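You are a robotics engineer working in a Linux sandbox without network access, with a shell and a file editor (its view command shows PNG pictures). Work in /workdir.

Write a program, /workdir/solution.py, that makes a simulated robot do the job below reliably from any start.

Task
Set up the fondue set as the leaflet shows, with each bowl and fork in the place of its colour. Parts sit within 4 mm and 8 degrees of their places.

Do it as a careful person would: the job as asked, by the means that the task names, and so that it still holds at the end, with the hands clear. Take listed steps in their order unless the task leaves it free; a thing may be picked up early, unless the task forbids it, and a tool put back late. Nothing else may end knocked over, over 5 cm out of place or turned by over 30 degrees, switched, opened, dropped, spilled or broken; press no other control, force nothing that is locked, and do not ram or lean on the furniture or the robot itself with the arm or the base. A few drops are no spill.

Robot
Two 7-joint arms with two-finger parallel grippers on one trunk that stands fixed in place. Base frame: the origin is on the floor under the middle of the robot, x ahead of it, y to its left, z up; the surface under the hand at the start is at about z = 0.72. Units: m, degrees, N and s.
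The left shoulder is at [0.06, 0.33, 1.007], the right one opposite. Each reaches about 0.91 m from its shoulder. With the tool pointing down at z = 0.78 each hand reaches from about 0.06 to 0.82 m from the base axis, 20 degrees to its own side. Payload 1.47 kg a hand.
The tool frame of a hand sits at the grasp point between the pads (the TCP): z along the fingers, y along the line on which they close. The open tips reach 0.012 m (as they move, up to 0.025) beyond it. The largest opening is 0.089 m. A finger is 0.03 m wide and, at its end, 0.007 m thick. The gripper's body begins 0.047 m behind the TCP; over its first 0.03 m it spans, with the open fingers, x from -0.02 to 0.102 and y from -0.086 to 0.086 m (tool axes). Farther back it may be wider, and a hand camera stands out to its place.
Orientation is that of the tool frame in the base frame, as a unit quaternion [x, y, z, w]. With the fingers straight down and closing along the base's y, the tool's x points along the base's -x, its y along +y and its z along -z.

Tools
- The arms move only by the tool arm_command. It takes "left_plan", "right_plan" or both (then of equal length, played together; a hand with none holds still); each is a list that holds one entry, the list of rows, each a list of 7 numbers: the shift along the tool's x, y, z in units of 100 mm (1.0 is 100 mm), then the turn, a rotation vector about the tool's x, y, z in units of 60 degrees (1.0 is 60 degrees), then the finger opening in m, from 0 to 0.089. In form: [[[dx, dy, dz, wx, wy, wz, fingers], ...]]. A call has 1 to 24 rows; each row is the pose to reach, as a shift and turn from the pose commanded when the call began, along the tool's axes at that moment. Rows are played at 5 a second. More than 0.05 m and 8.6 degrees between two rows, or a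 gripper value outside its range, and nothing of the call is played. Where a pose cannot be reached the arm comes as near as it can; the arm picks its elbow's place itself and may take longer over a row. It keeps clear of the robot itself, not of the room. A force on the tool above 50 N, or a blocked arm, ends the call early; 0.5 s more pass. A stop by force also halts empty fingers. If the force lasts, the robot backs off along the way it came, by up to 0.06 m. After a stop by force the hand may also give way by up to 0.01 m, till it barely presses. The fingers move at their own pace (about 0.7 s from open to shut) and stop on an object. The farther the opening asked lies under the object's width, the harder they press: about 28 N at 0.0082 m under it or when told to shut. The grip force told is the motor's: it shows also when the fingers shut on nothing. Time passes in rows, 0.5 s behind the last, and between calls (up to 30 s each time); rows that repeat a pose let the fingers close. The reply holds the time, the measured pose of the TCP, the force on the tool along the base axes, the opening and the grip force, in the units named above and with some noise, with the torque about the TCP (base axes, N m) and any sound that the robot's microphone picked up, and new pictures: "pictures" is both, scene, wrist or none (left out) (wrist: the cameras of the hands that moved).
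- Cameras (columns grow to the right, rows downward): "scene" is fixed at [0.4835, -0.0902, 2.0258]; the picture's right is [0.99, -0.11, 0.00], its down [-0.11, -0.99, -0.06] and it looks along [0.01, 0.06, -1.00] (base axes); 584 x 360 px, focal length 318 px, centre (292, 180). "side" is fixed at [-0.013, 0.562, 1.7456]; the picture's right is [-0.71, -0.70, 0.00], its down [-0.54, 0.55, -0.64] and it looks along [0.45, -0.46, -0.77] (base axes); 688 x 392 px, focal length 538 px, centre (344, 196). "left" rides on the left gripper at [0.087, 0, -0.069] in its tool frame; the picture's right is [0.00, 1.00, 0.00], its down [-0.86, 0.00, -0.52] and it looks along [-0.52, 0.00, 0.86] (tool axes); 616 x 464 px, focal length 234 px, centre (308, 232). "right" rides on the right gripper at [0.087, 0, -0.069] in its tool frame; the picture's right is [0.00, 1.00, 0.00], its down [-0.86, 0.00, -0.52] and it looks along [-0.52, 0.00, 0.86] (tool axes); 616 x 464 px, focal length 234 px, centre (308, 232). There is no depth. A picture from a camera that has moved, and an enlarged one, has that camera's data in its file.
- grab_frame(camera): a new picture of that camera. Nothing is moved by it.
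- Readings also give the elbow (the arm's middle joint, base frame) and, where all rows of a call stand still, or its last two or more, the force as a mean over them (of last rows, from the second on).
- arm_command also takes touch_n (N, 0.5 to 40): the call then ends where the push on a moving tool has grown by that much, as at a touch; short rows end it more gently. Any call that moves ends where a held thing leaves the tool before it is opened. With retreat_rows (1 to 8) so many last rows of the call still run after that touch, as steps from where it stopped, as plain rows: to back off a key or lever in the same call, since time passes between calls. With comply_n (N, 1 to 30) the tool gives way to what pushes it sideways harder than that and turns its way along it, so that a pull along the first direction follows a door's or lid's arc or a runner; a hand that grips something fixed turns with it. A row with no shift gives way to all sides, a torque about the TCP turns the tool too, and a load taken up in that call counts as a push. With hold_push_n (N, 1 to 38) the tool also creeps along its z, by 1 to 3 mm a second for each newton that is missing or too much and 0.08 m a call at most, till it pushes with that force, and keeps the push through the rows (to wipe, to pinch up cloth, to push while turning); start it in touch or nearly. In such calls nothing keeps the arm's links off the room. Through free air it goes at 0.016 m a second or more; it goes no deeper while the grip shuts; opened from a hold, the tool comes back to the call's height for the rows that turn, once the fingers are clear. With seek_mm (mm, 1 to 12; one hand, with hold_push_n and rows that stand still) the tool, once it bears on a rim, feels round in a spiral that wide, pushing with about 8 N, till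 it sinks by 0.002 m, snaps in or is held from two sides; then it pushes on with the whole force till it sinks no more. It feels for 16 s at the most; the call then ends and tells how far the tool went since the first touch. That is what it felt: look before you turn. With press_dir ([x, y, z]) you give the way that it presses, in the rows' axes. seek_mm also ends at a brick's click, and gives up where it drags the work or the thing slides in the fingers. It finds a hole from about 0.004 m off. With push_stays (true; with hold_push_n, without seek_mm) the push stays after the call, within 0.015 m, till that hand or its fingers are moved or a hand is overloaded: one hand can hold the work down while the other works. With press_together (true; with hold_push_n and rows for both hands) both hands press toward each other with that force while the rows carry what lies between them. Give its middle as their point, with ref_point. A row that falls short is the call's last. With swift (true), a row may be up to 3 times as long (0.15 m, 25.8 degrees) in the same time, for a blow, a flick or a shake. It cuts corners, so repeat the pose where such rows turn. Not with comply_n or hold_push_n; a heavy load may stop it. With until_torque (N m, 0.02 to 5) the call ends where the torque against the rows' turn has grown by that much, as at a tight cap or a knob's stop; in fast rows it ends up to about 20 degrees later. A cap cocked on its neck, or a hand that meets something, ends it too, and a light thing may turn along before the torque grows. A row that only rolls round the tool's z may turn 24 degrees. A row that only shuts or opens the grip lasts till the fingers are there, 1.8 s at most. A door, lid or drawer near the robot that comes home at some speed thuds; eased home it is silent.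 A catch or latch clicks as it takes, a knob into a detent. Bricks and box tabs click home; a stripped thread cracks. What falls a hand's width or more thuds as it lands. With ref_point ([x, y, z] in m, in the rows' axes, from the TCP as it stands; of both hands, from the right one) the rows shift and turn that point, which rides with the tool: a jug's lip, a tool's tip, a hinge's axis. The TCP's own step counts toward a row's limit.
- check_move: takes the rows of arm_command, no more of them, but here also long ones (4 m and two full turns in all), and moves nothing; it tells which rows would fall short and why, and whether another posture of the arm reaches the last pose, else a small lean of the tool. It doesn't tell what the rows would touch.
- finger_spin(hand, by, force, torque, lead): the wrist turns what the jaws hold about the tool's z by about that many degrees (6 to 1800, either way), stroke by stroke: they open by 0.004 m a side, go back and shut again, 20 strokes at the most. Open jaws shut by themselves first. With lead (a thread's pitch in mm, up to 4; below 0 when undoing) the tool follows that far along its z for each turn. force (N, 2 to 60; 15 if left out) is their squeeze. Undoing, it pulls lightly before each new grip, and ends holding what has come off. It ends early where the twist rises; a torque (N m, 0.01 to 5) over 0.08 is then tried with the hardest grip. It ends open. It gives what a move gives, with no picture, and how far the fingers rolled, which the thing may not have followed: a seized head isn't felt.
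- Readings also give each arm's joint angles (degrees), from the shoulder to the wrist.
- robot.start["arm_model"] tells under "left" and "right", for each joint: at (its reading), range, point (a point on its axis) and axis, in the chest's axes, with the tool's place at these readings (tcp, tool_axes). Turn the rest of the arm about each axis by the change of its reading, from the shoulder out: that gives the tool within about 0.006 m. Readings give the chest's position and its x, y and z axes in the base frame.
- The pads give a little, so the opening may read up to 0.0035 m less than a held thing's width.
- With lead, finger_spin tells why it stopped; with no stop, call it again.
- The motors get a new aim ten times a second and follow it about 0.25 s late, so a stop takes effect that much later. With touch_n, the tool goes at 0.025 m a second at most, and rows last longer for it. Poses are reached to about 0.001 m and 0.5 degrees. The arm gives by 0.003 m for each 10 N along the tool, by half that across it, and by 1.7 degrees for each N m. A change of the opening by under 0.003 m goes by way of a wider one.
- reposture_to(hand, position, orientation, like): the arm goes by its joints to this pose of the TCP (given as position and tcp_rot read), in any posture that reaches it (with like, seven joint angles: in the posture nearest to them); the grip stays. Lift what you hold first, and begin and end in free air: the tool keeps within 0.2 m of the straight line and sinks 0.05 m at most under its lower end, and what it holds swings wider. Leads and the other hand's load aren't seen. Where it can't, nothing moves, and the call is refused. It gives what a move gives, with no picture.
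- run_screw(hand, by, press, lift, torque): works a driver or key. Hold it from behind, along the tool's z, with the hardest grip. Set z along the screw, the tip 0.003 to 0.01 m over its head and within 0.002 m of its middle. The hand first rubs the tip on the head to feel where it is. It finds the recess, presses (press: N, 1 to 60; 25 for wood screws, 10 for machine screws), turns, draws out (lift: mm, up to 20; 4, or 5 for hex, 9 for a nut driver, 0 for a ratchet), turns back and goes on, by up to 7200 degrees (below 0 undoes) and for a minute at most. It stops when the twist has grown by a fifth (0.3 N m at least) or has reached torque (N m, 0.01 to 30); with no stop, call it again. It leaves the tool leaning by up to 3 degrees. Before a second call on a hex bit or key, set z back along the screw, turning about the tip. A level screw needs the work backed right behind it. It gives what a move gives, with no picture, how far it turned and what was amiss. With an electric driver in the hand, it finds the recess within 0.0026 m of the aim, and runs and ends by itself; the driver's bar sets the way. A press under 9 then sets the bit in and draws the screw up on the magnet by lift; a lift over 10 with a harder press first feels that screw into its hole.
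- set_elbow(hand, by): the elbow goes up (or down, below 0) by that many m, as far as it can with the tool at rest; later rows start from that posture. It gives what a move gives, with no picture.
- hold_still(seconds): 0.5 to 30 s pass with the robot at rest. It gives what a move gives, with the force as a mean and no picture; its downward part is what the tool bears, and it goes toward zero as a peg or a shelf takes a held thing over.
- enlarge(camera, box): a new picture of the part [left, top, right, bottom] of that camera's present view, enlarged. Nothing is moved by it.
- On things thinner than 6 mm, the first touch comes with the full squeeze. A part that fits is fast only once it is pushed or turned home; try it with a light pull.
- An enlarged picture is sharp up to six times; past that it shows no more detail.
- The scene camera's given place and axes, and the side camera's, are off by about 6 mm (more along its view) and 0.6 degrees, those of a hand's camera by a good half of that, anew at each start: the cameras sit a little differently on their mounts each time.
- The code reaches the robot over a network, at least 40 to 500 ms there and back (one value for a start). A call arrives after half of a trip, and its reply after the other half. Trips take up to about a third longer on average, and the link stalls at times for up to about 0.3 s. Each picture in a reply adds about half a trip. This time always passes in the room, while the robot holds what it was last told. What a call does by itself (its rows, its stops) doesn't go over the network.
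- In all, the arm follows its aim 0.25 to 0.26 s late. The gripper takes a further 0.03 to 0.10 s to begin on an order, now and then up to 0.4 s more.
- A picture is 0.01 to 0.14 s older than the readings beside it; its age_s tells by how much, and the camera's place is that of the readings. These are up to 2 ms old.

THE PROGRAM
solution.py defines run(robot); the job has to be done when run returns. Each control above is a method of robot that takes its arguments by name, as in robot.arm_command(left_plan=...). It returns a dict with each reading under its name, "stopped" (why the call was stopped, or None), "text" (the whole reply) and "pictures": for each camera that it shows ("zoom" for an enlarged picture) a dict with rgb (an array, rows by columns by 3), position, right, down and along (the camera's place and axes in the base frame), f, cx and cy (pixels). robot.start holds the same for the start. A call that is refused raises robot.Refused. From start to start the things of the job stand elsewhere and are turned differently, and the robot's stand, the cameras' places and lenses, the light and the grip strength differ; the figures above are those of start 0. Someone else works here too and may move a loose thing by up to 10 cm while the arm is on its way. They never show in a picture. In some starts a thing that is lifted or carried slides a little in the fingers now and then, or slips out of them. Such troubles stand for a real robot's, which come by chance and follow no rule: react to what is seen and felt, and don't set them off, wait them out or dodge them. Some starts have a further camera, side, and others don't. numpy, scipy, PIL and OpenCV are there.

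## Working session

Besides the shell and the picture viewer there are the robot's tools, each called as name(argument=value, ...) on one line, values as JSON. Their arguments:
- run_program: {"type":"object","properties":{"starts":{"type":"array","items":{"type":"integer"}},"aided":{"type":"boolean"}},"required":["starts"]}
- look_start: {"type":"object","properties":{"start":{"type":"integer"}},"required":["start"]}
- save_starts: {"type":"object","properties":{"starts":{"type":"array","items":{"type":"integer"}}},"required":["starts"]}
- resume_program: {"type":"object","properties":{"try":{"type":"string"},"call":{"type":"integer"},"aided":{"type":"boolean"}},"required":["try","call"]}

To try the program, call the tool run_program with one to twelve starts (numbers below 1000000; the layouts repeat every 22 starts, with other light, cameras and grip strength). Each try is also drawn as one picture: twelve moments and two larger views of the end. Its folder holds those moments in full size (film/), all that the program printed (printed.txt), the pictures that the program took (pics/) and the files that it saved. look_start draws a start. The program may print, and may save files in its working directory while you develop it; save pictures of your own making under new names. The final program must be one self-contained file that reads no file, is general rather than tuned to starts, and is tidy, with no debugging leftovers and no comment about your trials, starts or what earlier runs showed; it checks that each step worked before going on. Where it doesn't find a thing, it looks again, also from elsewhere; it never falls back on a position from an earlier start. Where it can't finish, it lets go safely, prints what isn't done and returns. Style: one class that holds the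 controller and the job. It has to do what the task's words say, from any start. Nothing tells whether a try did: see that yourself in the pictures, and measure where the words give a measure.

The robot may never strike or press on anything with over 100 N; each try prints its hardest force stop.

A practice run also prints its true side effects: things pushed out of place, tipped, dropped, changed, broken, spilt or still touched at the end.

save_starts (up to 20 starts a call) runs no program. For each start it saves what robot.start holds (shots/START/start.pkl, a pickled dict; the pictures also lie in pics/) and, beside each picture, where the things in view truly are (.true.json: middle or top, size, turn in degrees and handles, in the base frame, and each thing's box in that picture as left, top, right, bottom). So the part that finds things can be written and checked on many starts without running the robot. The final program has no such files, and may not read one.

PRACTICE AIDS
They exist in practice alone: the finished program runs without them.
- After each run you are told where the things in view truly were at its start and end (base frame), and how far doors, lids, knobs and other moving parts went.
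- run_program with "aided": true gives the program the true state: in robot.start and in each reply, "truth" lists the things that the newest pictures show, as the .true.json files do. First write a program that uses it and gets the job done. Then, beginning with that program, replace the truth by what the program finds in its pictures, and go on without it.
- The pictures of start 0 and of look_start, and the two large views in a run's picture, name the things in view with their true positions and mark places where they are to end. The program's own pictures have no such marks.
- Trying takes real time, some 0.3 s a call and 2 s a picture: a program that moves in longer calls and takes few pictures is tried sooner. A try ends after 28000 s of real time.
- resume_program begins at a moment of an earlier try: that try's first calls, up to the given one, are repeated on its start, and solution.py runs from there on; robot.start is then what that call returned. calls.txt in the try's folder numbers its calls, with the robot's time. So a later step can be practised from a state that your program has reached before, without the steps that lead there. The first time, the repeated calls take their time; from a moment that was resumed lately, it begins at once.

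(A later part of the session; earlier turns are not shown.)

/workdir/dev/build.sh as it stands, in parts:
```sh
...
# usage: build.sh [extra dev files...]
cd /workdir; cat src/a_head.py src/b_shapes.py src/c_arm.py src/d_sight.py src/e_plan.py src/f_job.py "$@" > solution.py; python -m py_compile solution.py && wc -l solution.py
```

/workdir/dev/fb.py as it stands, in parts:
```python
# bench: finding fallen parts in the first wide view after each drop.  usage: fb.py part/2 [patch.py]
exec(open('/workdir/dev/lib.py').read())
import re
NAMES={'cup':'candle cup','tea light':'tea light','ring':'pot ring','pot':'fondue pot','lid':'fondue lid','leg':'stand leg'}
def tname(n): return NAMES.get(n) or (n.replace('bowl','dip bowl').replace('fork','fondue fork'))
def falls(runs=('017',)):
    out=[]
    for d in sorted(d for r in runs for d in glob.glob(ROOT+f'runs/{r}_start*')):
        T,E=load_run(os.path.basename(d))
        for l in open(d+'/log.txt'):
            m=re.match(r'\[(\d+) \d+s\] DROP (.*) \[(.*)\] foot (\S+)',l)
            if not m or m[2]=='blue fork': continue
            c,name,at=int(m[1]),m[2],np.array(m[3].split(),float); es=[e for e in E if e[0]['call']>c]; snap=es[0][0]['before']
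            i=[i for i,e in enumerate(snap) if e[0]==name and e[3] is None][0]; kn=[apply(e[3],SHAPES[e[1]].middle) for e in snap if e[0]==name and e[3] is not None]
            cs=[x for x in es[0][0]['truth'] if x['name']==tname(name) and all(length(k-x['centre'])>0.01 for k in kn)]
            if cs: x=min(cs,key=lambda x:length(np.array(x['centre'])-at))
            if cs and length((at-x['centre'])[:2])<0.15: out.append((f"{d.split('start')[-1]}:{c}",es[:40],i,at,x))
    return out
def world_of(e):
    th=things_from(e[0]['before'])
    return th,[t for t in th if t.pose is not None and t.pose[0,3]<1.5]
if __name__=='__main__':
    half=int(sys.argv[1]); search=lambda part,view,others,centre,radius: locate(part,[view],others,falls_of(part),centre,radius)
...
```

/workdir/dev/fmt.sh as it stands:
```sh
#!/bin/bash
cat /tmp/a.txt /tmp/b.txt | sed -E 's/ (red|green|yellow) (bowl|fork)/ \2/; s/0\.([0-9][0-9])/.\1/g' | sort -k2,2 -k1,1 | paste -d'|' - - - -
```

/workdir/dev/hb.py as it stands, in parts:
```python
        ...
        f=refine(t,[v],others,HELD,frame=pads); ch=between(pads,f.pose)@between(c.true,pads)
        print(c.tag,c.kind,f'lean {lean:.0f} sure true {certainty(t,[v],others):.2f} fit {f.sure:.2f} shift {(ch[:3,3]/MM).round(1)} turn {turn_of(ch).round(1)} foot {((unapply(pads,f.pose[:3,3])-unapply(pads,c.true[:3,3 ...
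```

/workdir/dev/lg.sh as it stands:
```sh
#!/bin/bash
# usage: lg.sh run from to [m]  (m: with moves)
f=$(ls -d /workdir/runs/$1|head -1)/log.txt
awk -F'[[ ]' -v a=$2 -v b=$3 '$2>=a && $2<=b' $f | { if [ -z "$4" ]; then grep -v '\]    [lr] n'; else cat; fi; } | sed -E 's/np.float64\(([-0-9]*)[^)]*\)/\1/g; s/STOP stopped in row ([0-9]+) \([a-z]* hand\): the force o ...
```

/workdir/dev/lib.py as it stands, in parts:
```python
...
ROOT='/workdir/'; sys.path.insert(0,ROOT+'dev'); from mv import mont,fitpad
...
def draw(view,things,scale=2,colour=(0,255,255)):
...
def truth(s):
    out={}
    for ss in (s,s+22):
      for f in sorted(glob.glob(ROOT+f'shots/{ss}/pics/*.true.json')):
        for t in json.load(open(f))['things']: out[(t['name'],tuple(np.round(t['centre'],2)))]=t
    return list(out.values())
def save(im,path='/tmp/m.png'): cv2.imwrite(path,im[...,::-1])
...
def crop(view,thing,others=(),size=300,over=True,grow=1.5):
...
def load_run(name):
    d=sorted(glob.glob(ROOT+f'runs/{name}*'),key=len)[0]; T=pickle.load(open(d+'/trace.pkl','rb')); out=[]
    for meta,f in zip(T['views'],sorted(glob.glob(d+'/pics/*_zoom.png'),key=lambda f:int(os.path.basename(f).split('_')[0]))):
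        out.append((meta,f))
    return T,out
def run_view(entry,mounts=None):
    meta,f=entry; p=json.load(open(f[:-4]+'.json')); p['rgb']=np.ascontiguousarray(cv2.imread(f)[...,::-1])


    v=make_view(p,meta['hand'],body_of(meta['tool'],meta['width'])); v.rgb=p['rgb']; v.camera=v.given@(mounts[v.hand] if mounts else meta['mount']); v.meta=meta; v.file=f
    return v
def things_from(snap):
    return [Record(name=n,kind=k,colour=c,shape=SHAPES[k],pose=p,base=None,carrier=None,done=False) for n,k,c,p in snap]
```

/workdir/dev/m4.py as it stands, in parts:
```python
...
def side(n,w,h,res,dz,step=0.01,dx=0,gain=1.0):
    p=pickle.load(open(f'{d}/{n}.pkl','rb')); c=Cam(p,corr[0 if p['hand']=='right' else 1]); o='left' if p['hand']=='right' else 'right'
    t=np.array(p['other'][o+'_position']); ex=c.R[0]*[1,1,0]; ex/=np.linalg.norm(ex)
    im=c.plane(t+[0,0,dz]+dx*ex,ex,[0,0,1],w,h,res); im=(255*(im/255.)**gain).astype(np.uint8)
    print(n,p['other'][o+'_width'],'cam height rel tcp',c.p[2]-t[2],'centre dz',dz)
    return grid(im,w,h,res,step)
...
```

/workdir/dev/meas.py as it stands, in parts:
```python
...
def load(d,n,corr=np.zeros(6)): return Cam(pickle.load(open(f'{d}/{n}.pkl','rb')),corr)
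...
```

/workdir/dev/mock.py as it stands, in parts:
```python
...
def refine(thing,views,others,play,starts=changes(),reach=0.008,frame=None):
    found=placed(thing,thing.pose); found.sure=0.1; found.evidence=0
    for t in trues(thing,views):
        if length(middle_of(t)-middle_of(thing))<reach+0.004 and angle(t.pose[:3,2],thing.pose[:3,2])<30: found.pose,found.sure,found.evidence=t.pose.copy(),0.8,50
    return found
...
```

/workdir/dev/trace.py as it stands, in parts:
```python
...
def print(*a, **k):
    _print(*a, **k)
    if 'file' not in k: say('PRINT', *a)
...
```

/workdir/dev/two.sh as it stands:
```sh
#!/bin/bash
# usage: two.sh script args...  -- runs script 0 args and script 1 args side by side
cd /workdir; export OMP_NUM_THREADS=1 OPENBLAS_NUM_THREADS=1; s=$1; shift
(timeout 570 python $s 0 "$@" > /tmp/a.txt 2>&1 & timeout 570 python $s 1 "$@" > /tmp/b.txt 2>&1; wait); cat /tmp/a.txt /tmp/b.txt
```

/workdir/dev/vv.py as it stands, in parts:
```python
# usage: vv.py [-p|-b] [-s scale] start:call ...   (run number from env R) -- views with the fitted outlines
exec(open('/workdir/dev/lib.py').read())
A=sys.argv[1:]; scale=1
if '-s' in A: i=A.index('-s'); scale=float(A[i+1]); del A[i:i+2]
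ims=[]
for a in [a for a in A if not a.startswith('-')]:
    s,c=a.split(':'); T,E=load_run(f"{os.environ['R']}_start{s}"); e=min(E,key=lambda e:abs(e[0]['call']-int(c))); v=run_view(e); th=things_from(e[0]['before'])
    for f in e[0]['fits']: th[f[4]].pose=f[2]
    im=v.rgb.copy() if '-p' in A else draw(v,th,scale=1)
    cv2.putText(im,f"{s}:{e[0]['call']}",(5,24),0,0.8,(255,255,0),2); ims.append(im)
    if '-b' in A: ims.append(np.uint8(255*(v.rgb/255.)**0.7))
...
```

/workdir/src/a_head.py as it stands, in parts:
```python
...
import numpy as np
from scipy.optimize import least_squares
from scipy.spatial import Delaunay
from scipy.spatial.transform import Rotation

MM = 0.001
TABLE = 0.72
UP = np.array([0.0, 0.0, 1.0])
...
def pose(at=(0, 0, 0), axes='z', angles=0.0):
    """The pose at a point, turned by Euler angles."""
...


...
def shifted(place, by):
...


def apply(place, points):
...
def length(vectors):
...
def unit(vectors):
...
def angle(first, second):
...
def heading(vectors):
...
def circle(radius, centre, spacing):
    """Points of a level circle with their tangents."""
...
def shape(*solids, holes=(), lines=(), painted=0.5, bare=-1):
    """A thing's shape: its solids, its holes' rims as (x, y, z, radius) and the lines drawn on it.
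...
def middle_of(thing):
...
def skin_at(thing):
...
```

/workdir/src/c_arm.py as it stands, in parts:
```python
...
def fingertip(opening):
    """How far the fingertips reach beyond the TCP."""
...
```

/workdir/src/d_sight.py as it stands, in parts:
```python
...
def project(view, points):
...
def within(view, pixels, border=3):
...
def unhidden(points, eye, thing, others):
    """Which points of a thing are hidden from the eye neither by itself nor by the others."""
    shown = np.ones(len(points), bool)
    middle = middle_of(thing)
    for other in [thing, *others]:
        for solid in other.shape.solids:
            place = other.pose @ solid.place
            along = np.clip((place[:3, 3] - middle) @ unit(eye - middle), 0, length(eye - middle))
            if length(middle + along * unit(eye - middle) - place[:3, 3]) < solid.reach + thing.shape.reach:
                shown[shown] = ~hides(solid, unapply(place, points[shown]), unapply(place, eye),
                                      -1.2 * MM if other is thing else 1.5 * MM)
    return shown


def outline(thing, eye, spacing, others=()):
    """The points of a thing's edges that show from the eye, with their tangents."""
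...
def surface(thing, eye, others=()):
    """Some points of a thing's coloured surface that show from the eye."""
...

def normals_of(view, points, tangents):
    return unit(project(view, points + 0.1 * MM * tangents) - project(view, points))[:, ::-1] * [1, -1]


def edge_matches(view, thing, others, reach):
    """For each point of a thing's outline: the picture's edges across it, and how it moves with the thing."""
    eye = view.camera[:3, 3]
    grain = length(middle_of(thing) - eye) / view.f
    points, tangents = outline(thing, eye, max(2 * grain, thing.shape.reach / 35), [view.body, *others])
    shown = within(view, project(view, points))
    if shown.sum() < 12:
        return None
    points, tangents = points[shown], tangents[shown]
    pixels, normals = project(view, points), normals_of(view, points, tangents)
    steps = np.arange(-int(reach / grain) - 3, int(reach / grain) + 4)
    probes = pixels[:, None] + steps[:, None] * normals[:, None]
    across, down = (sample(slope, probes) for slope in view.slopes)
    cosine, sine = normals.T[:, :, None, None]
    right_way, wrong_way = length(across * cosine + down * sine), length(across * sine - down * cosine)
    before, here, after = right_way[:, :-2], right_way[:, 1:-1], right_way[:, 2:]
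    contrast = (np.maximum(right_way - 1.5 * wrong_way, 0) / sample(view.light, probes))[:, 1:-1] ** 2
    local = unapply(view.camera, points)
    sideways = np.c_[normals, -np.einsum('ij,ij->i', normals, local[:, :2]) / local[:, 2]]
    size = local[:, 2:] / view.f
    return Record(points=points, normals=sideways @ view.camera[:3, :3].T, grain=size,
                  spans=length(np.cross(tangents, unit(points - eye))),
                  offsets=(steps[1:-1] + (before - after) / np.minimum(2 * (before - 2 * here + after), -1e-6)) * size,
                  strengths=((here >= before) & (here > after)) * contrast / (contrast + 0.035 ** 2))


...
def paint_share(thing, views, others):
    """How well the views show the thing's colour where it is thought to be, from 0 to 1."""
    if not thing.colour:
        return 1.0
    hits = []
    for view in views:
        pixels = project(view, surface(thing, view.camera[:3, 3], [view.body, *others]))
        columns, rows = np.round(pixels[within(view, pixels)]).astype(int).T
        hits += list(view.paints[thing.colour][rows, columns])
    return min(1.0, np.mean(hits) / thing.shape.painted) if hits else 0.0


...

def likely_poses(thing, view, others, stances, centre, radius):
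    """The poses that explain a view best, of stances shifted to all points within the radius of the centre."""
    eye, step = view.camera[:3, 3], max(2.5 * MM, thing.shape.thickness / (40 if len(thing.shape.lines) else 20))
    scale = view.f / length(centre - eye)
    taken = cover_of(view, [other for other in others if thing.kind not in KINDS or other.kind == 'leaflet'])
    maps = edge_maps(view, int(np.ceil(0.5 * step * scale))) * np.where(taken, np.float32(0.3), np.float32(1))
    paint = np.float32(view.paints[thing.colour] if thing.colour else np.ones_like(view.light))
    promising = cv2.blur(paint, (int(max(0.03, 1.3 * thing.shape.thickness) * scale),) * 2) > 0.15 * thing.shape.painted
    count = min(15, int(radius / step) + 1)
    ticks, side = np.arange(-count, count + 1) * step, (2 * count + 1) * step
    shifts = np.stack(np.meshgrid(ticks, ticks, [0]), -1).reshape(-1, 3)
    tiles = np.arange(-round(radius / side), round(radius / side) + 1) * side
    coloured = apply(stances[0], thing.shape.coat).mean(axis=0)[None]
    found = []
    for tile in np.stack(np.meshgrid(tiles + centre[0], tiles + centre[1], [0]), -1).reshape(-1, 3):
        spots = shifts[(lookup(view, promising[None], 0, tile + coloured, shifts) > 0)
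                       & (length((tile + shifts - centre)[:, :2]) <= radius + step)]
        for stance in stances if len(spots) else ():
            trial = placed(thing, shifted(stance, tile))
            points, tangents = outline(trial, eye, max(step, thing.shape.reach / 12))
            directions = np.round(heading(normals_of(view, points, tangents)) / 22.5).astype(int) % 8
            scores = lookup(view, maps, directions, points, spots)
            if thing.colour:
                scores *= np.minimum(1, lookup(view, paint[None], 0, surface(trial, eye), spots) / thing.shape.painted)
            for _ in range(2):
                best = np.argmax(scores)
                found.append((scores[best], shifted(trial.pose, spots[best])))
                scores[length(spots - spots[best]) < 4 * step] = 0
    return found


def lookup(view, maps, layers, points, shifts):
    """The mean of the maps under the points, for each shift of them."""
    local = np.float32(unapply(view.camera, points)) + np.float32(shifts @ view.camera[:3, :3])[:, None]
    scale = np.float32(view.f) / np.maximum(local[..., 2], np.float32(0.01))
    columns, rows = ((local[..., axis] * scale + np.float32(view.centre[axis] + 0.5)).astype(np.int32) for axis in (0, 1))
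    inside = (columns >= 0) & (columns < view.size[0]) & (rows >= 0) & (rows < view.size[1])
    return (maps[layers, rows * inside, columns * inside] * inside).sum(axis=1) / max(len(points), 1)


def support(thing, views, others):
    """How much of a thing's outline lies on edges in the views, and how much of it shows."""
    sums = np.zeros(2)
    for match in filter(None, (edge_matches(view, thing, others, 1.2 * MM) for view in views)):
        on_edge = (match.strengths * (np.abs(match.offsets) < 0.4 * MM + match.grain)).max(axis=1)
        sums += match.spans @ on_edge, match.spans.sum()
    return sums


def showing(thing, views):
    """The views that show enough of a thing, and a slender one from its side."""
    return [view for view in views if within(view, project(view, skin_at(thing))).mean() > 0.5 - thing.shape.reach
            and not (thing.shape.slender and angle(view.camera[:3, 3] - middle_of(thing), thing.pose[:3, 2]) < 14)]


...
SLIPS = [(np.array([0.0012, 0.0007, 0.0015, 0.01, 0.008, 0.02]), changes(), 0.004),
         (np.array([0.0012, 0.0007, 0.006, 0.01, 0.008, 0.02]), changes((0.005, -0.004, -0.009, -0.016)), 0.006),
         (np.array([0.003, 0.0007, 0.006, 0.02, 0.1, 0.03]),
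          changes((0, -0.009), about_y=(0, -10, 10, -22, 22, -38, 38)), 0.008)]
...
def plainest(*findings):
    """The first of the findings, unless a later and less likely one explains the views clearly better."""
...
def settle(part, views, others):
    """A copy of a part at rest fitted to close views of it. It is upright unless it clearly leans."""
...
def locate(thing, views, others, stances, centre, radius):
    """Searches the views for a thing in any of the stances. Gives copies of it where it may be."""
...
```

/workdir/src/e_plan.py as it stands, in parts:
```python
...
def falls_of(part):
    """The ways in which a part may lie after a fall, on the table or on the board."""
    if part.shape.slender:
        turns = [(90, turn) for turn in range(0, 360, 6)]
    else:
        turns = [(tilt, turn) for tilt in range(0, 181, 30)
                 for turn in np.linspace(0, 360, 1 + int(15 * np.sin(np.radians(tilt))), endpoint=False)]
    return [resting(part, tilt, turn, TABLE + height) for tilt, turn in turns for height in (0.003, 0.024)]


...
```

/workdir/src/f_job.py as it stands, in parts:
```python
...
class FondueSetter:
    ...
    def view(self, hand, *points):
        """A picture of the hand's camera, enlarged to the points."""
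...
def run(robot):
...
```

```bash
cd /workdir; python - <<'E'
p='src/d_sight.py'; s=open(p).read()
s=s.replace('''def likely_poses(thing, view, others''','''def unexplained(view, things):
    """A copy of a view without the edges of the things."""
    eye, kept = view.camera[:3, 3], np.ones(view.light.shape, np.float32)
    for thing in things:
        if within(view, project(view, skin_at(thing))).any():
            grain = length(middle_of(thing) - eye) / view.f
            for pixel in np.clip(project(view, outline(thing, eye, 2 * grain, things)[0]), -99, 9999):
                cv2.circle(kept, np.round(pixel).astype(int).tolist(), int(2.5 + MM / grain), 0.15, -1)
    return Record(**{**vars(view), 'slopes': [slope * kept[..., None] for slope in view.slopes]})


def likely_poses(thing, view, others''')
s=s.replace('''    for other in [thing, *others]:
        for solid in other.shape.solids:''','''    for other in [thing, *(other for other in others if other is not thing)]:
        for solid in other.shape.solids:''')
open(p,'w').write(s)
p='src/e_plan.py'; s=open(p).read()
s=s.replace('''        turns = [(90, turn) for turn in range(0, 360, 6)]
''','''        turns = [(0, 0)] + [(90, turn) for turn in range(0, 360, 6)]
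''')
open(p,'w').write(s)
E
cat > /tmp/p1.py <<'E'
search=lambda part,view,others,centre,radius: locate(part,[unexplained(view,others)],others,falls_of(part),centre,radius)
E
dev/two.sh dev/fb.py /tmp/p1.py >/dev/null; dev/fmt.sh
```

```text
50:516 blue bowl t0 +.92 t0  5s|54:930 blue bowl t70 +.83 t64  3s|46:699 bowl t0 +.84 t0  3s|49:339 bowl t0 +.91 t2  3s
49:368 bowl t83 +.67 t84  3s|50:561 bowl t94 +.69 t94  2s|50:640 bowl t70 +.60 t70  3s|50:725 bowl t18 +.85 t19  2s
51:531 bowl t180 +.72 t176  2s|54:1042 bowl t22 +.70 t23  3s|54:1095 bowl t49 +.58 t97  3s|56:275 bowl t0 +.89 t0  3s
46:55 cup t129 MISSED /.78 16s|48:71 cup t0 +.76 t24  16s|50:53 cup t90 +.74 t90 /.74 14s|53:65 cup t55 +.67 t56 /.61 13s
46:1147 fork t90 +.54 t81 /.33 4s|46:817 fork t79 +.64 t90 /.61 3s|46:985 fork t90 ~.42 t84 /.50 3s|48:1067 fork t90 +.61 t92  3s
48:1117 fork t90 +.43 t90 /.35 5s|49:435 fork t0 ~.00 t0 /.19 3s|49:487 fork t90 +.64 t88 /.00 2s|49:539 fork t90 ~.48 t92 /.50 4s
50:826 fork t96 +.61 t92  3s|51:769 fork t90 +.59 t89  2s|51:814 fork t90 +.62 t101 /.00 3s|51:872 fork t90 +.63 t90  4s
53:1662 fork t90 +.52 t87  2s|53:1715 fork t90 +.69 t90 /.00 4s|54:1276 fork t90 ~.00 t0 /.36 2s|54:1322 fork t101 +.56 t97  4s
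56:498 fork t92 MISSED /.00 5s|56:577 fork t90 MISSED /.11 3s|48:178 leg t0 ~.00 t0 /.40 8s|48:546 leg t0 ~.00 t0 /.47 7s
49:197 leg t90 ~.81 t88 /.86 7s|49:95 leg t97 +.78 t97 /.00 7s|50:202 leg t90 +.78 t88  8s|51:140 leg t0 ~.00 t0 /.45 9s
51:342 leg t97 ~.81 t94 /.85 7s|53:1390 leg t90 +.83 t91  9s|53:1433 leg t90 +.78 t90  7s|53:548 leg t0 ~.00 t0 /.33 8s
54:115 leg t100 +.77 t91  8s|54:199 leg t90 +.85 t92  7s|56:127 leg t90 +.75 t88  8s|46:1289 lid t0 +.75 t0  3s
46:555 ring t0 +.69 t158  6s|50:245 ring t0 MISSED /.85 6s|54:350 ring t12 MISSED /.77 5s|48:101 tea light t180 +.93 t2  10s
56:73 tea light t17 +.89 t173  9s|||
```

```bash
cd /workdir; cat > /tmp/t.py <<'E'
src=open('/workdir/dev/fb.py').read(); exec(src[:src.index("if __name__")])
ims=[]
for tag,es,i,at,x in falls():
    if tag in sys.argv[1:]:
        th,others=world_of(es[0]); part=th[i]; v=run_view(es[0]); u=unexplained(v,others)
        fs=sorted(locate(part,[u],others,falls_of(part),np.r_[at[:2],TABLE+0.02],0.13+part.shape.reach),key=lambda f:-f.sure)
        g=np.clip(length(u.slopes[0])+length(u.slopes[1]),0,40)/40; v.rgb=np.uint8(v.rgb*0.5+127*g[...,None]*[1,1,0]); im=draw(v,fs[:3],scale=1)
        for f in fs[:3]: cv2.putText(im,f'{f.sure:.2f}',tuple(project(v,middle_of(f)).astype(int).tolist()),0,0.7,(255,0,255),2)
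        ims.append(im)
save(cv2.resize(np.vstack([np.hstack(ims[:2]),np.hstack(ims[2:])]),None,fx=0.85,fy=0.85,interpolation=cv2.INTER_AREA))
E
python /tmp/t.py 46:55 50:245 54:350 56:577
```

```text
(no output)
```

View /tmp/m.png

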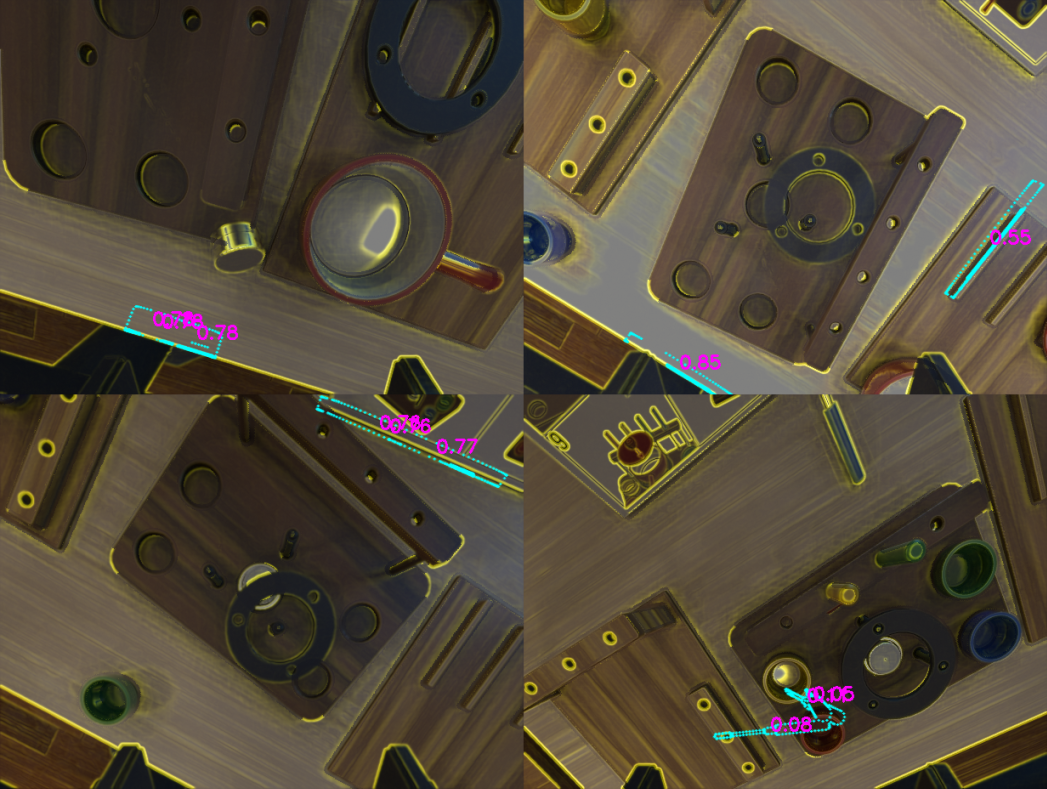

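```bash
cd /workdir; cp -r src /tmp/src_v3; cat > dev/rb.py <<'E'
# replay bench: the recorded close measurements and held-part fits against the truth.  usage: rb.py half out run... [patch.py]
exec(open('/workdir/dev/lib.py').read())
NAMES={'cup':'candle cup','tea light':'tea light','ring':'pot ring','pot':'fondue pot','lid':'fondue lid','leg':'stand leg'}
def tname(n): return NAMES.get(n) or (n.replace('bowl','dip bowl').replace('fork','fondue fork'))
half=int(sys.argv[1]); out=[]
for f in sys.argv[3:]:
    if f.endswith('.py'): exec(open(f).read())
for d in sorted(d for r in sys.argv[3:] for d in glob.glob(ROOT+f'runs/{r}') )[half::2]:
    T,E=load_run(os.path.basename(d))
    for k,e in enumerate(E):
        m=e[0]
        if len(m['fits'])!=(2 if m['held'] else 1) or m['fits'][0][4]<4 or m['fits'][0][0]=='blue fork': continue
        name,p0,p1,sure,i=m['fits'][0]; th=things_from(m['before']); part=th[i]
        if part.pose is None or not m['held'] and (E[k-1][0]['fits'] or m['width']>0.088): continue
        part.pose=p0; others=[t for t in th if t.pose is not None and t is not part and t.pose[0,3]<1.5]
        cs=[x for x in m['truth'] if x['name']==tname(name)]
        if not cs: continue
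        x=min(cs,key=lambda x:length(np.array(x['centre'])-middle_of(part)))
        if length(np.array(x['centre'])-middle_of(part))>0.02: continue
        v=run_view(e)
        if m['held']:
            tool=v.body.pose; pads=pose(apply(tool,np.array([0,0,fingertip(m['width'])-0.011])),'z',heading(tool[:3,1])-90)
            found=plainest(*[refine(part,[v],others,play,starts,reach,pads) for play,starts,reach in SLIPS])
        else:
            part.base=part.shape.slender and part.pose[2,2]>0.99 and part.pose[2,3]>0.729; found=settle(part,[run_view(E[k-1]),v],others)
        out.append((d.split('/')[-1],m['call'],part.kind,bool(m['held']),x['tilt'],found.sure,length((middle_of(found)-x['centre'])[:2])/MM,(middle_of(found)-x['centre'])[2]/MM,abs(angle(found.pose[:3,2],UP)-x['tilt'])))
pickle.dump(out,open(f'/tmp/rb_{sys.argv[2]}{half}.pkl','wb'))
E
cat > dev/rbs.py <<'E'
import pickle,sys,numpy as np
R={n:{r[:2]:r for h in '01' for r in pickle.load(open(f'/tmp/rb_{n}{h}.pkl','rb'))} for n in sys.argv[1:]}
first=R[sys.argv[1]]
for key in sorted({(r[2],r[3],r[4]>30) for r in first.values()}):
    s=f"{key[0]:9} {'held' if key[1] else 'rest'}{' L' if key[2] else '  '}"
    for n in R:
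        a=np.array([r[5:] for r in R[n].values() if (r[2],r[3],r[4]>30)==key]); a[:,2]=abs(a[:,2])
        s+=f" | n{len(a):3} sure {a[:,0].min():.2f} {np.median(a[:,0]):.2f} xy {a[:,1].mean():.1f} {a[:,1].max():.1f} z {a[:,2].mean():.1f} {a[:,2].max():.1f} t {a[:,3].mean():.1f} {a[:,3].max():3.0f}"
    print(s)
E
export OMP_NUM_THREADS=1 OPENBLAS_NUM_THREADS=1
time (for h in 0 1; do python dev/rb.py $h old '016_start*' '017_start5[0-4]' > /tmp/r$h.txt 2>&1 & done; wait); cat /tmp/r0.txt | tail -5; python dev/rbs.py old
```

```text
bowl      rest   | n134 sure 0.33 0.79 xy 0.7 3.0 z 0.3 12.1 t 1.4 149
bowl      rest L | n  7 sure 0.60 0.73 xy 0.7 1.0 z 0.8 1.7 t 2.2  12
bowl      held   | n 69 sure 0.63 0.72 xy 0.8 1.7 z 0.5 1.4 t 0.5   2
cup       rest   | n 40 sure 0.63 0.79 xy 1.1 3.6 z 1.6 4.7 t 2.2  11
cup       rest L | n  6 sure 0.36 0.37 xy 3.1 4.2 z 2.1 3.0 t 4.2   5
cup       held   | n 23 sure 0.64 0.75 xy 0.6 1.6 z 0.4 0.9 t 1.3   6
fork      rest   | n 82 sure 0.44 0.73 xy 0.7 1.5 z 0.5 1.9 t 0.1   0
fork      rest L | n  7 sure 0.69 0.73 xy 0.5 0.9 z 0.4 0.9 t 0.2   1
fork      held   | n 40 sure 0.28 0.48 xy 0.7 1.6 z 0.6 3.5 t 0.3   1
leg       rest   | n 88 sure 0.72 0.81 xy 0.6 1.3 z 0.7 1.8 t 0.0   0
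leg       rest L | n  6 sure 0.78 0.87 xy 0.7 1.8 z 0.4 0.9 t 0.2   0
leg       held   | n 43 sure 0.52 0.71 xy 0.7 1.6 z 0.4 1.3 t 0.4   2
lid       rest   | n 22 sure 0.71 0.81 xy 0.8 1.8 z 1.6 2.4 t 0.4   1
lid       held   | n 11 sure 0.67 0.78 xy 0.9 1.2 z 1.2 1.8 t 0.6   2
pot       rest   | n 25 sure 0.69 0.77 xy 3.2 43.3 z 0.9 1.9 t 0.2   1
pot       held   | n 12 sure 0.69 0.76 xy 1.0 2.7 z 1.3 1.7 t 0.4   1
ring      rest   | n 24 sure 0.75 0.80 xy 0.5 1.0 z 0.2 0.4 t 0.1   0
ring      held   | n 11 sure 0.76 0.79 xy 0.7 0.9 z 0.3 0.5 t 0.3   1
tea light rest   | n 59 sure 0.74 0.89 xy 0.9 2.8 z 1.4 5.1 t 2.4   5
tea light held   | n 23 sure 0.78 0.84 xy 0.9 1.6 z 0.8 2.4 t 2.4   4
real	2m43.223s
user	4m56.148s
sys	0m1.474s
```

```bash
cd /workdir; python - <<'E'
p='src/d_sight.py'; s=open(p).read()
s=s.replace('''def normals_of(view, points, tangents):''','''def shares_of(points, eye, spacing):
    """How much each point of an outline counts: the less, the more of them crowd together as seen from the eye."""
    rays = np.float32(unit(points - eye) * length(points - eye).mean() / spacing)
    return 2.5 / np.exp(-0.5 * cdist(rays, rays, 'sqeuclidean')).sum(axis=1)


def normals_of(view, points, tangents):''')
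s=s.replace('''    points, tangents = outline(thing, eye, max(2 * grain, thing.shape.reach / 35), [view.body, *others])
''','''    spacing = max(2 * grain, thing.shape.reach / 35)
    points, tangents = outline(thing, eye, spacing, [view.body, *others])
''')
s=s.replace('''grain=size,
                  spans=length(np.cross(tangents, unit(points - eye))),
''','''grain=size, spacing=spacing,
''')
s=s.replace('''    for match in filter(None, (edge_matches(view, thing, others, 1.2 * MM) for view in views)):
        on_edge = (match.strengths * (np.abs(match.offsets) < 0.4 * MM + match.grain)).max(axis=1)
        sums += match.spans @ on_edge, match.spans.sum()
''','''    for view in views:
        if match := edge_matches(view, thing, others, 1.2 * MM):
            on_edge = (match.strengths * (np.abs(match.offsets) < 0.4 * MM + match.grain)).max(axis=1)
            shares = shares_of(match.points, view.camera[:3, 3], match.spacing)
            sums += shares @ on_edge, shares.sum()
''')
s=s.replace('''            points, tangents = outline(trial, eye, max(step, thing.shape.reach / 12))
            directions = np.round(heading(normals_of(view, points, tangents)) / 22.5).astype(int) % 8
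            scores = lookup(view, maps, directions, points, spots)
            if thing.colour:
                scores *= np.minimum(1, lookup(view, paint[None], 0, surface(trial, eye), spots) / thing.shape.painted)
''','''            if end_on(trial, view):
                continue
            points, tangents = outline(trial, eye, spacing)
            directions = np.round(heading(normals_of(view, points, tangents)) / 22.5).astype(int) % 8
            shares = shares_of(points, eye, spacing)
            scores = lookup(view, maps, directions, points, spots) @ shares / (shares.sum() + 2)
            if thing.colour:
                painted = lookup(view, paint[None], 0, surface(trial, eye), spots).mean(axis=1)
                scores *= np.minimum(1, painted / thing.shape.painted)
''')
s=s.replace('''    scale = view.f / length(centre - eye)
''','''    scale, spacing = view.f / length(centre - eye), max(step, thing.shape.reach / 12)
''')
s=s.replace("spots = shifts[(lookup(view, promising[None], 0, tile + coloured, shifts) > 0)","spots = shifts[lookup(view, promising[None], 0, tile + coloured, shifts)[:, 0]")
s=s.replace('''"""The mean of the maps under the points, for each shift of them."""''','''"""What the maps hold under the points, for each shift of them."""''')
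s=s.replace("    return (maps[layers, rows * inside, columns * inside] * inside).sum(axis=1) / max(len(points), 1)","    return maps[layers, rows * inside, columns * inside] * inside")
s=s.replace('''def showing(thing, views):
    """The views that show enough of a thing, and a slender one from its side."""
    return [view for view in views if within(view, project(view, skin_at(thing))).mean() > 0.5 - thing.shape.reach
            and not (thing.shape.slender and angle(view.camera[:3, 3] - middle_of(thing), thing.pose[:3, 2]) < 14)]
''','''def end_on(thing, view):
    return thing.shape.slender and angle(view.camera[:3, 3] - middle_of(thing), thing.pose[:3, 2]) < 14


def showing(thing, views):
    """The views that show enough of a thing, and a slender one from its side."""
    return [view for view in views if not end_on(thing, view)
            and within(view, project(view, skin_at(thing))).mean() > 0.5 - thing.shape.reach]
''')
open(p,'w').write(s)
p='src/a_head.py'; s=open(p).read()
s=s.replace("from scipy.optimize import least_squares\nfrom scipy.spatial import Delaunay\n","from scipy.spatial.distance import cdist\n")
open(p,'w').write(s)
E
grep -n "least_squares\|Delaunay" src/*; export OMP_NUM_THREADS=1 OPENBLAS_NUM_THREADS=1
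time (for h in 0 1; do python dev/rb.py $h new '016_start*' '017_start5[0-4]' > /tmp/r$h.txt 2>&1 & done; wait); cat /tmp/r0.txt | tail -5; python dev/rbs.py new; dev/two.sh dev/fb.py /tmp/p1.py >/dev/null; dev/fmt.sh
```

```text
bowl      rest   | n134 sure 0.32 0.83 xy 0.7 3.0 z 0.3 12.1 t 1.4 149
bowl      rest L | n  7 sure 0.60 0.74 xy 0.7 1.0 z 0.8 1.7 t 2.2  12
bowl      held   | n 69 sure 0.70 0.77 xy 0.8 1.7 z 0.5 1.4 t 0.5   2
cup       rest   | n 40 sure 0.55 0.77 xy 1.0 2.8 z 1.6 4.9 t 2.3  12
cup       rest L | n  6 sure 0.32 0.33 xy 3.2 4.2 z 2.1 3.0 t 4.2   5
cup       held   | n 23 sure 0.61 0.72 xy 0.6 1.6 z 0.5 3.3 t 1.3   6
fork      rest   | n 82 sure 0.45 0.78 xy 0.7 1.5 z 0.5 1.9 t 0.1   0
fork      rest L | n  7 sure 0.71 0.78 xy 0.5 0.9 z 0.4 0.9 t 0.2   1
fork      held   | n 40 sure 0.35 0.58 xy 0.8 2.8 z 0.6 3.0 t 0.3   1
leg       rest   | n 88 sure 0.72 0.82 xy 0.6 1.3 z 0.7 1.8 t 0.0   0
leg       rest L | n  6 sure 0.78 0.87 xy 0.7 1.8 z 0.4 0.9 t 0.2   0
leg       held   | n 43 sure 0.52 0.70 xy 0.7 1.6 z 0.4 1.3 t 0.4   2
lid       rest   | n 22 sure 0.73 0.81 xy 0.8 1.8 z 1.5 2.4 t 0.4   1
lid       held   | n 11 sure 0.67 0.78 xy 0.9 1.2 z 1.2 1.8 t 0.6   2
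pot       rest   | n 25 sure 0.71 0.77 xy 4.4 47.8 z 0.9 1.9 t 0.2   1
pot       held   | n 12 sure 0.69 0.76 xy 1.0 2.7 z 1.3 1.7 t 0.4   1
ring      rest   | n 24 sure 0.79 0.82 xy 0.5 1.0 z 0.2 0.4 t 0.1   0
ring      held   | n 11 sure 0.76 0.79 xy 0.7 0.9 z 0.3 0.5 t 0.3   1
tea light rest   | n 59 sure 0.69 0.88 xy 0.9 2.8 z 1.4 5.1 t 2.6   5
tea light held   | n 23 sure 0.74 0.80 xy 0.8 1.4 z 0.7 2.0 t 2.5   4
50:516 blue bowl t0 +.90 t0  5s|54:930 blue bowl t70 +.78 t64  2s|46:699 bowl t0 +.84 t0  2s|49:339 bowl t0 +.90 t2  2s
49:368 bowl t83 +.66 t84  3s|50:561 bowl t94 +.69 t88  2s|50:640 bowl t70 +.65 t70  3s|50:725 bowl t18 +.84 t19  2s
51:531 bowl t180 +.68 t176  2s|54:1042 bowl t22 +.70 t23  2s|54:1095 bowl t49 +.60 t97  2s|56:275 bowl t0 +.90 t0  2s
46:55 cup t129 +.49 t133  13s|48:71 cup t0 +.75 t179  14s|50:53 cup t90 +.59 t89  13s|53:65 cup t55 +.56 t56  11s
46:1147 fork t90 +.58 t85 /.42 4s|46:817 fork t79 ~.67 t89 /.68 3s|46:985 fork t90 ~.43 t90 /.52 2s|48:1067 fork t90 +.65 t92 /.33 2s
48:1117 fork t90 +.52 t92 /.39 4s|49:435 fork t0 MISSED /.24 3s|49:487 fork t90 +.72 t88  2s|49:539 fork t90 +.53 t92 /.51 4s
50:826 fork t96 +.63 t92  3s|51:769 fork t90 +.57 t88 /.32 2s|51:814 fork t90 +.68 t97 /.40 3s|51:872 fork t90 +.70 t90 /.51 4s
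53:1662 fork t90 +.56 t87  2s|53:1715 fork t90 +.71 t90  3s|54:1276 fork t90 +.51 t91 /.49 1s|54:1322 fork t101 +.53 t97 /.32 2s
56:498 fork t92 MISSED /.20 4s|56:577 fork t90 MISSED /.17 3s|48:178 leg t0 MISSED /.44 8s|48:546 leg t0 MISSED /.51 6s
49:197 leg t90 ~.81 t88 /.86 6s|49:95 leg t97 +.79 t97  6s|50:202 leg t90 +.79 t89  7s|51:140 leg t0 MISSED /.46 8s
51:342 leg t97 ~.82 t94 /.85 7s|53:1390 leg t90 +.85 t90  6s|53:1433 leg t90 +.80 t90  6s|53:548 leg t0 MISSED /.38 7s
54:115 leg t100 +.76 t91  5s|54:199 leg t90 +.87 t92  5s|56:127 leg t90 +.76 t88  5s|46:1289 lid t0 +.74 t0  3s
46:555 ring t0 +.71 t158  5s|50:245 ring t0 MISSED /.55 6s|54:350 ring t12 MISSED /.71 4s|48:101 tea light t180 +.86 t2  8s
56:73 tea light t17 +.85 t173  15s|||
real	2m54.026s
user	5m16.788s
sys	0m0.814s
```

```bash
cd /workdir; cat > /tmp/t2.py <<'E'
import pickle
for h in '01':
    for r in pickle.load(open(f'/tmp/rb_new{h}.pkl','rb')):
        if r[6]>2.9 or abs(r[7])>4.5 or r[8]>7 or r[5]<0.45: print(r[:5],[round(float(x),2) for x in r[5:]])
E
python /tmp/t2.py; python /tmp/t.py 56:498 50:245 54:350 46:985
```

```text
('016_start13', 65, 'cup', False, 0) [0.67, 1.22, -4.86, 12.32]
('016_start3', 300, 'fork', False, 0) [0.45, 0.31, -0.71, 0.04]
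('016_start3', 317, 'pot', False, 0) [0.77, 39.39, 0.72, 0.22]
('016_start3', 330, 'pot', False, 0) [0.79, 47.75, 1.2, 0.34]
('016_start43', 63, 'cup', False, 0) [0.71, 2.79, -3.96, 10.56]
('017_start50', 98, 'cup', False, 90) [0.33, 3.55, 2.56, 3.97]
('017_start50', 111, 'cup', False, 90) [0.32, 4.07, 2.77, 3.95]
('017_start50', 133, 'cup', False, 90) [0.33, 4.24, 3.0, 4.17]
('017_start50', 146, 'cup', False, 90) [0.32, 4.18, 2.96, 3.92]
('017_start50', 876, 'fork', True, 0) [0.35, 1.24, 0.52, 0.26]
('016_start24', 286, 'fork', True, 0) [0.37, 0.25, 0.75, 0.32]
('016_start29', 69, 'cup', False, 0) [0.77, 2.1, -1.59, 8.01]
('016_start29', 326, 'fork', True, 0) [0.41, 0.39, -0.42, 0.5]
('016_start33', 88, 'tea light', False, 0) [0.82, 2.21, 4.69, 0.05]
('017_start51', 58, 'cup', False, 0) [0.6, 1.9, -4.71, 0.29]
('017_start51', 80, 'cup', False, 0) [0.79, 1.81, -2.6, 8.52]
('017_start51', 303, 'tea light', False, 0) [0.83, 2.78, 5.08, 0.12]
('017_start51', 420, 'tea light', False, 0) [0.86, 2.25, 4.73, 0.06]
('017_start51', 562, 'bowl', False, 69) [0.6, 0.62, 1.67, 12.1]
('017_start54', 332, 'tea light', False, 0) [0.82, 2.05, 4.58, 0.13]
('017_start54', 1055, 'bowl', False, 22) [0.32, 3.01, 12.07, 149.0]
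```

View /tmp/m.png

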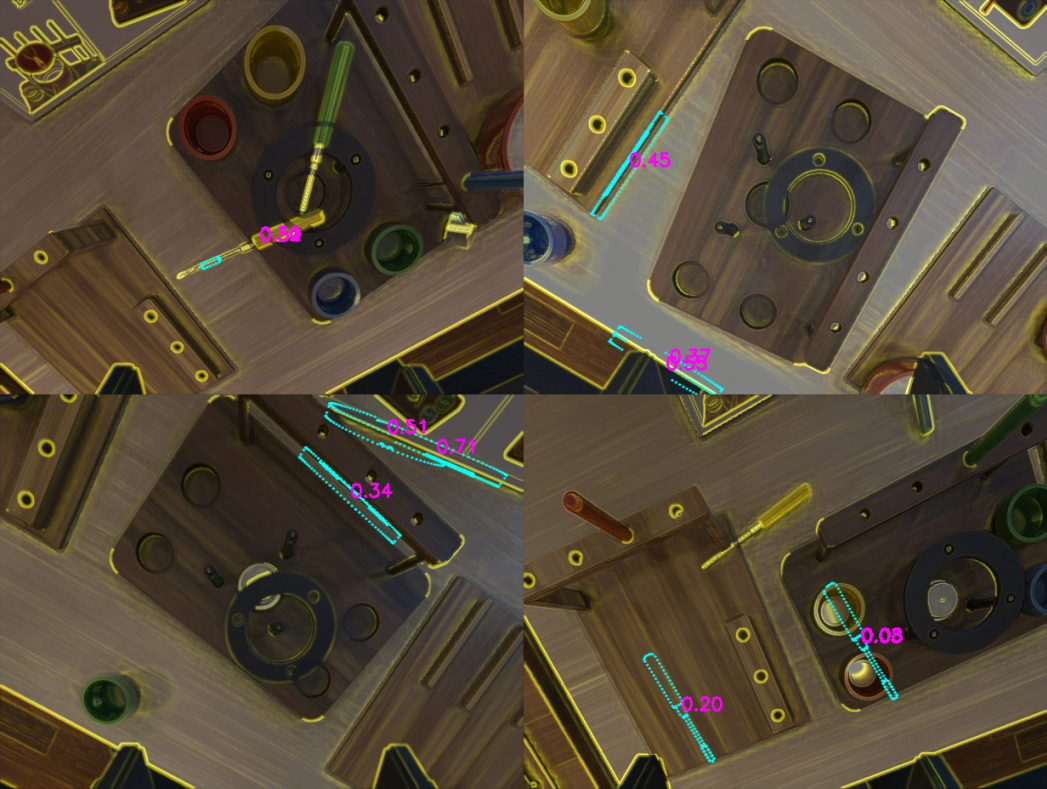

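```bash
cd /workdir; W=140 dev/lg.sh 016_start3 314 332; R=016 python dev/vv.py -s 0.6 3:315 3:317 3:328 3:330
```

```text
317 pot OK 0.78 moved [0.8 1.1 1.3] [.429 -.124 .750] tilt 0.2 | err [0.4 0.2 0.7] t 0
323 pot OK 0.83 moved [0.2 0.2 -0.1] [.593 -.080 .862] tilt 0.2 | err [-0.3 0.3 1.3] t 0
323 board OK 0.87 moved [-0.4 0.3 0.] [.644 -0.08 0.779] tilt 0.0 | err [-0.4 -0. -0.] t 0
325 set_in True left -0.1
330 pot OK 0.79 moved [0.3 -7.6 0.2] [.593 -.087 .832] tilt 0.4 | err [0.5 -6.6 1.2] t 0
330 seat pot ring False
330 PLAN pot left lean -0 width 6 cost 0.04 to ('ring', (0, 0, 2), 0)
```

View /tmp/m.png

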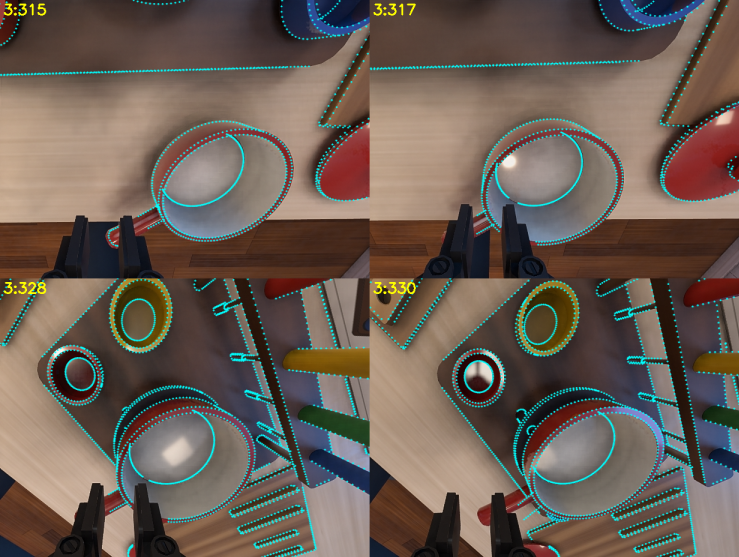

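```bash
cd /workdir; cat > /tmp/t3.py <<'E'
exec(open('/workdir/dev/lib.py').read())
ims=[]
for a in sys.argv[1:]:
    r,c,n=a.split(':'); T,E=load_run(r); e=min(E,key=lambda e:abs(e[0]['call']-int(c))); v=run_view(e); th=things_from(e[0]['before']); p=th[4+int(n)]
    x=[x for x in e[0]['truth'] if x['name']==('candle cup','tea light')[int(n)]][0]; print(a,x['centre'],x['size'],x['tilt'])
    p.pose=shifted(pose(axes='y',angles=x['tilt']) if x['tilt']<30 else e[0]['fits'][0][1],0); p.pose=shifted(p.pose,np.array(x['centre'])-middle_of(p))
    o=[t for t in th if t.pose is not None and t is not p]
    ims.append(np.vstack([crop(v,p,o,260,False,1.15),crop(v,p,o,260,True,1.15)]))
save(np.hstack(ims))
E
python /tmp/t3.py 016_start13:65:0 017_start51:58:0 017_start50:98:0 016_start33:88:1 017_start54:332:1
```

```text
016_start13:65:0 [0.615, -0.118, 0.744] [0.045, 0.045, 0.024] 0
017_start51:58:0 [0.443, -0.259, 0.732] [0.045, 0.045, 0.024] 0
017_start50:98:0 [0.456, -0.401, 0.751] [0.045, 0.045, 0.024] 90
016_start33:88:1 [0.529, -0.03, 0.756] [0.038, 0.038, 0.016] 0
017_start54:332:1 [0.584, -0.022, 0.756] [0.038, 0.038, 0.016] 0
```

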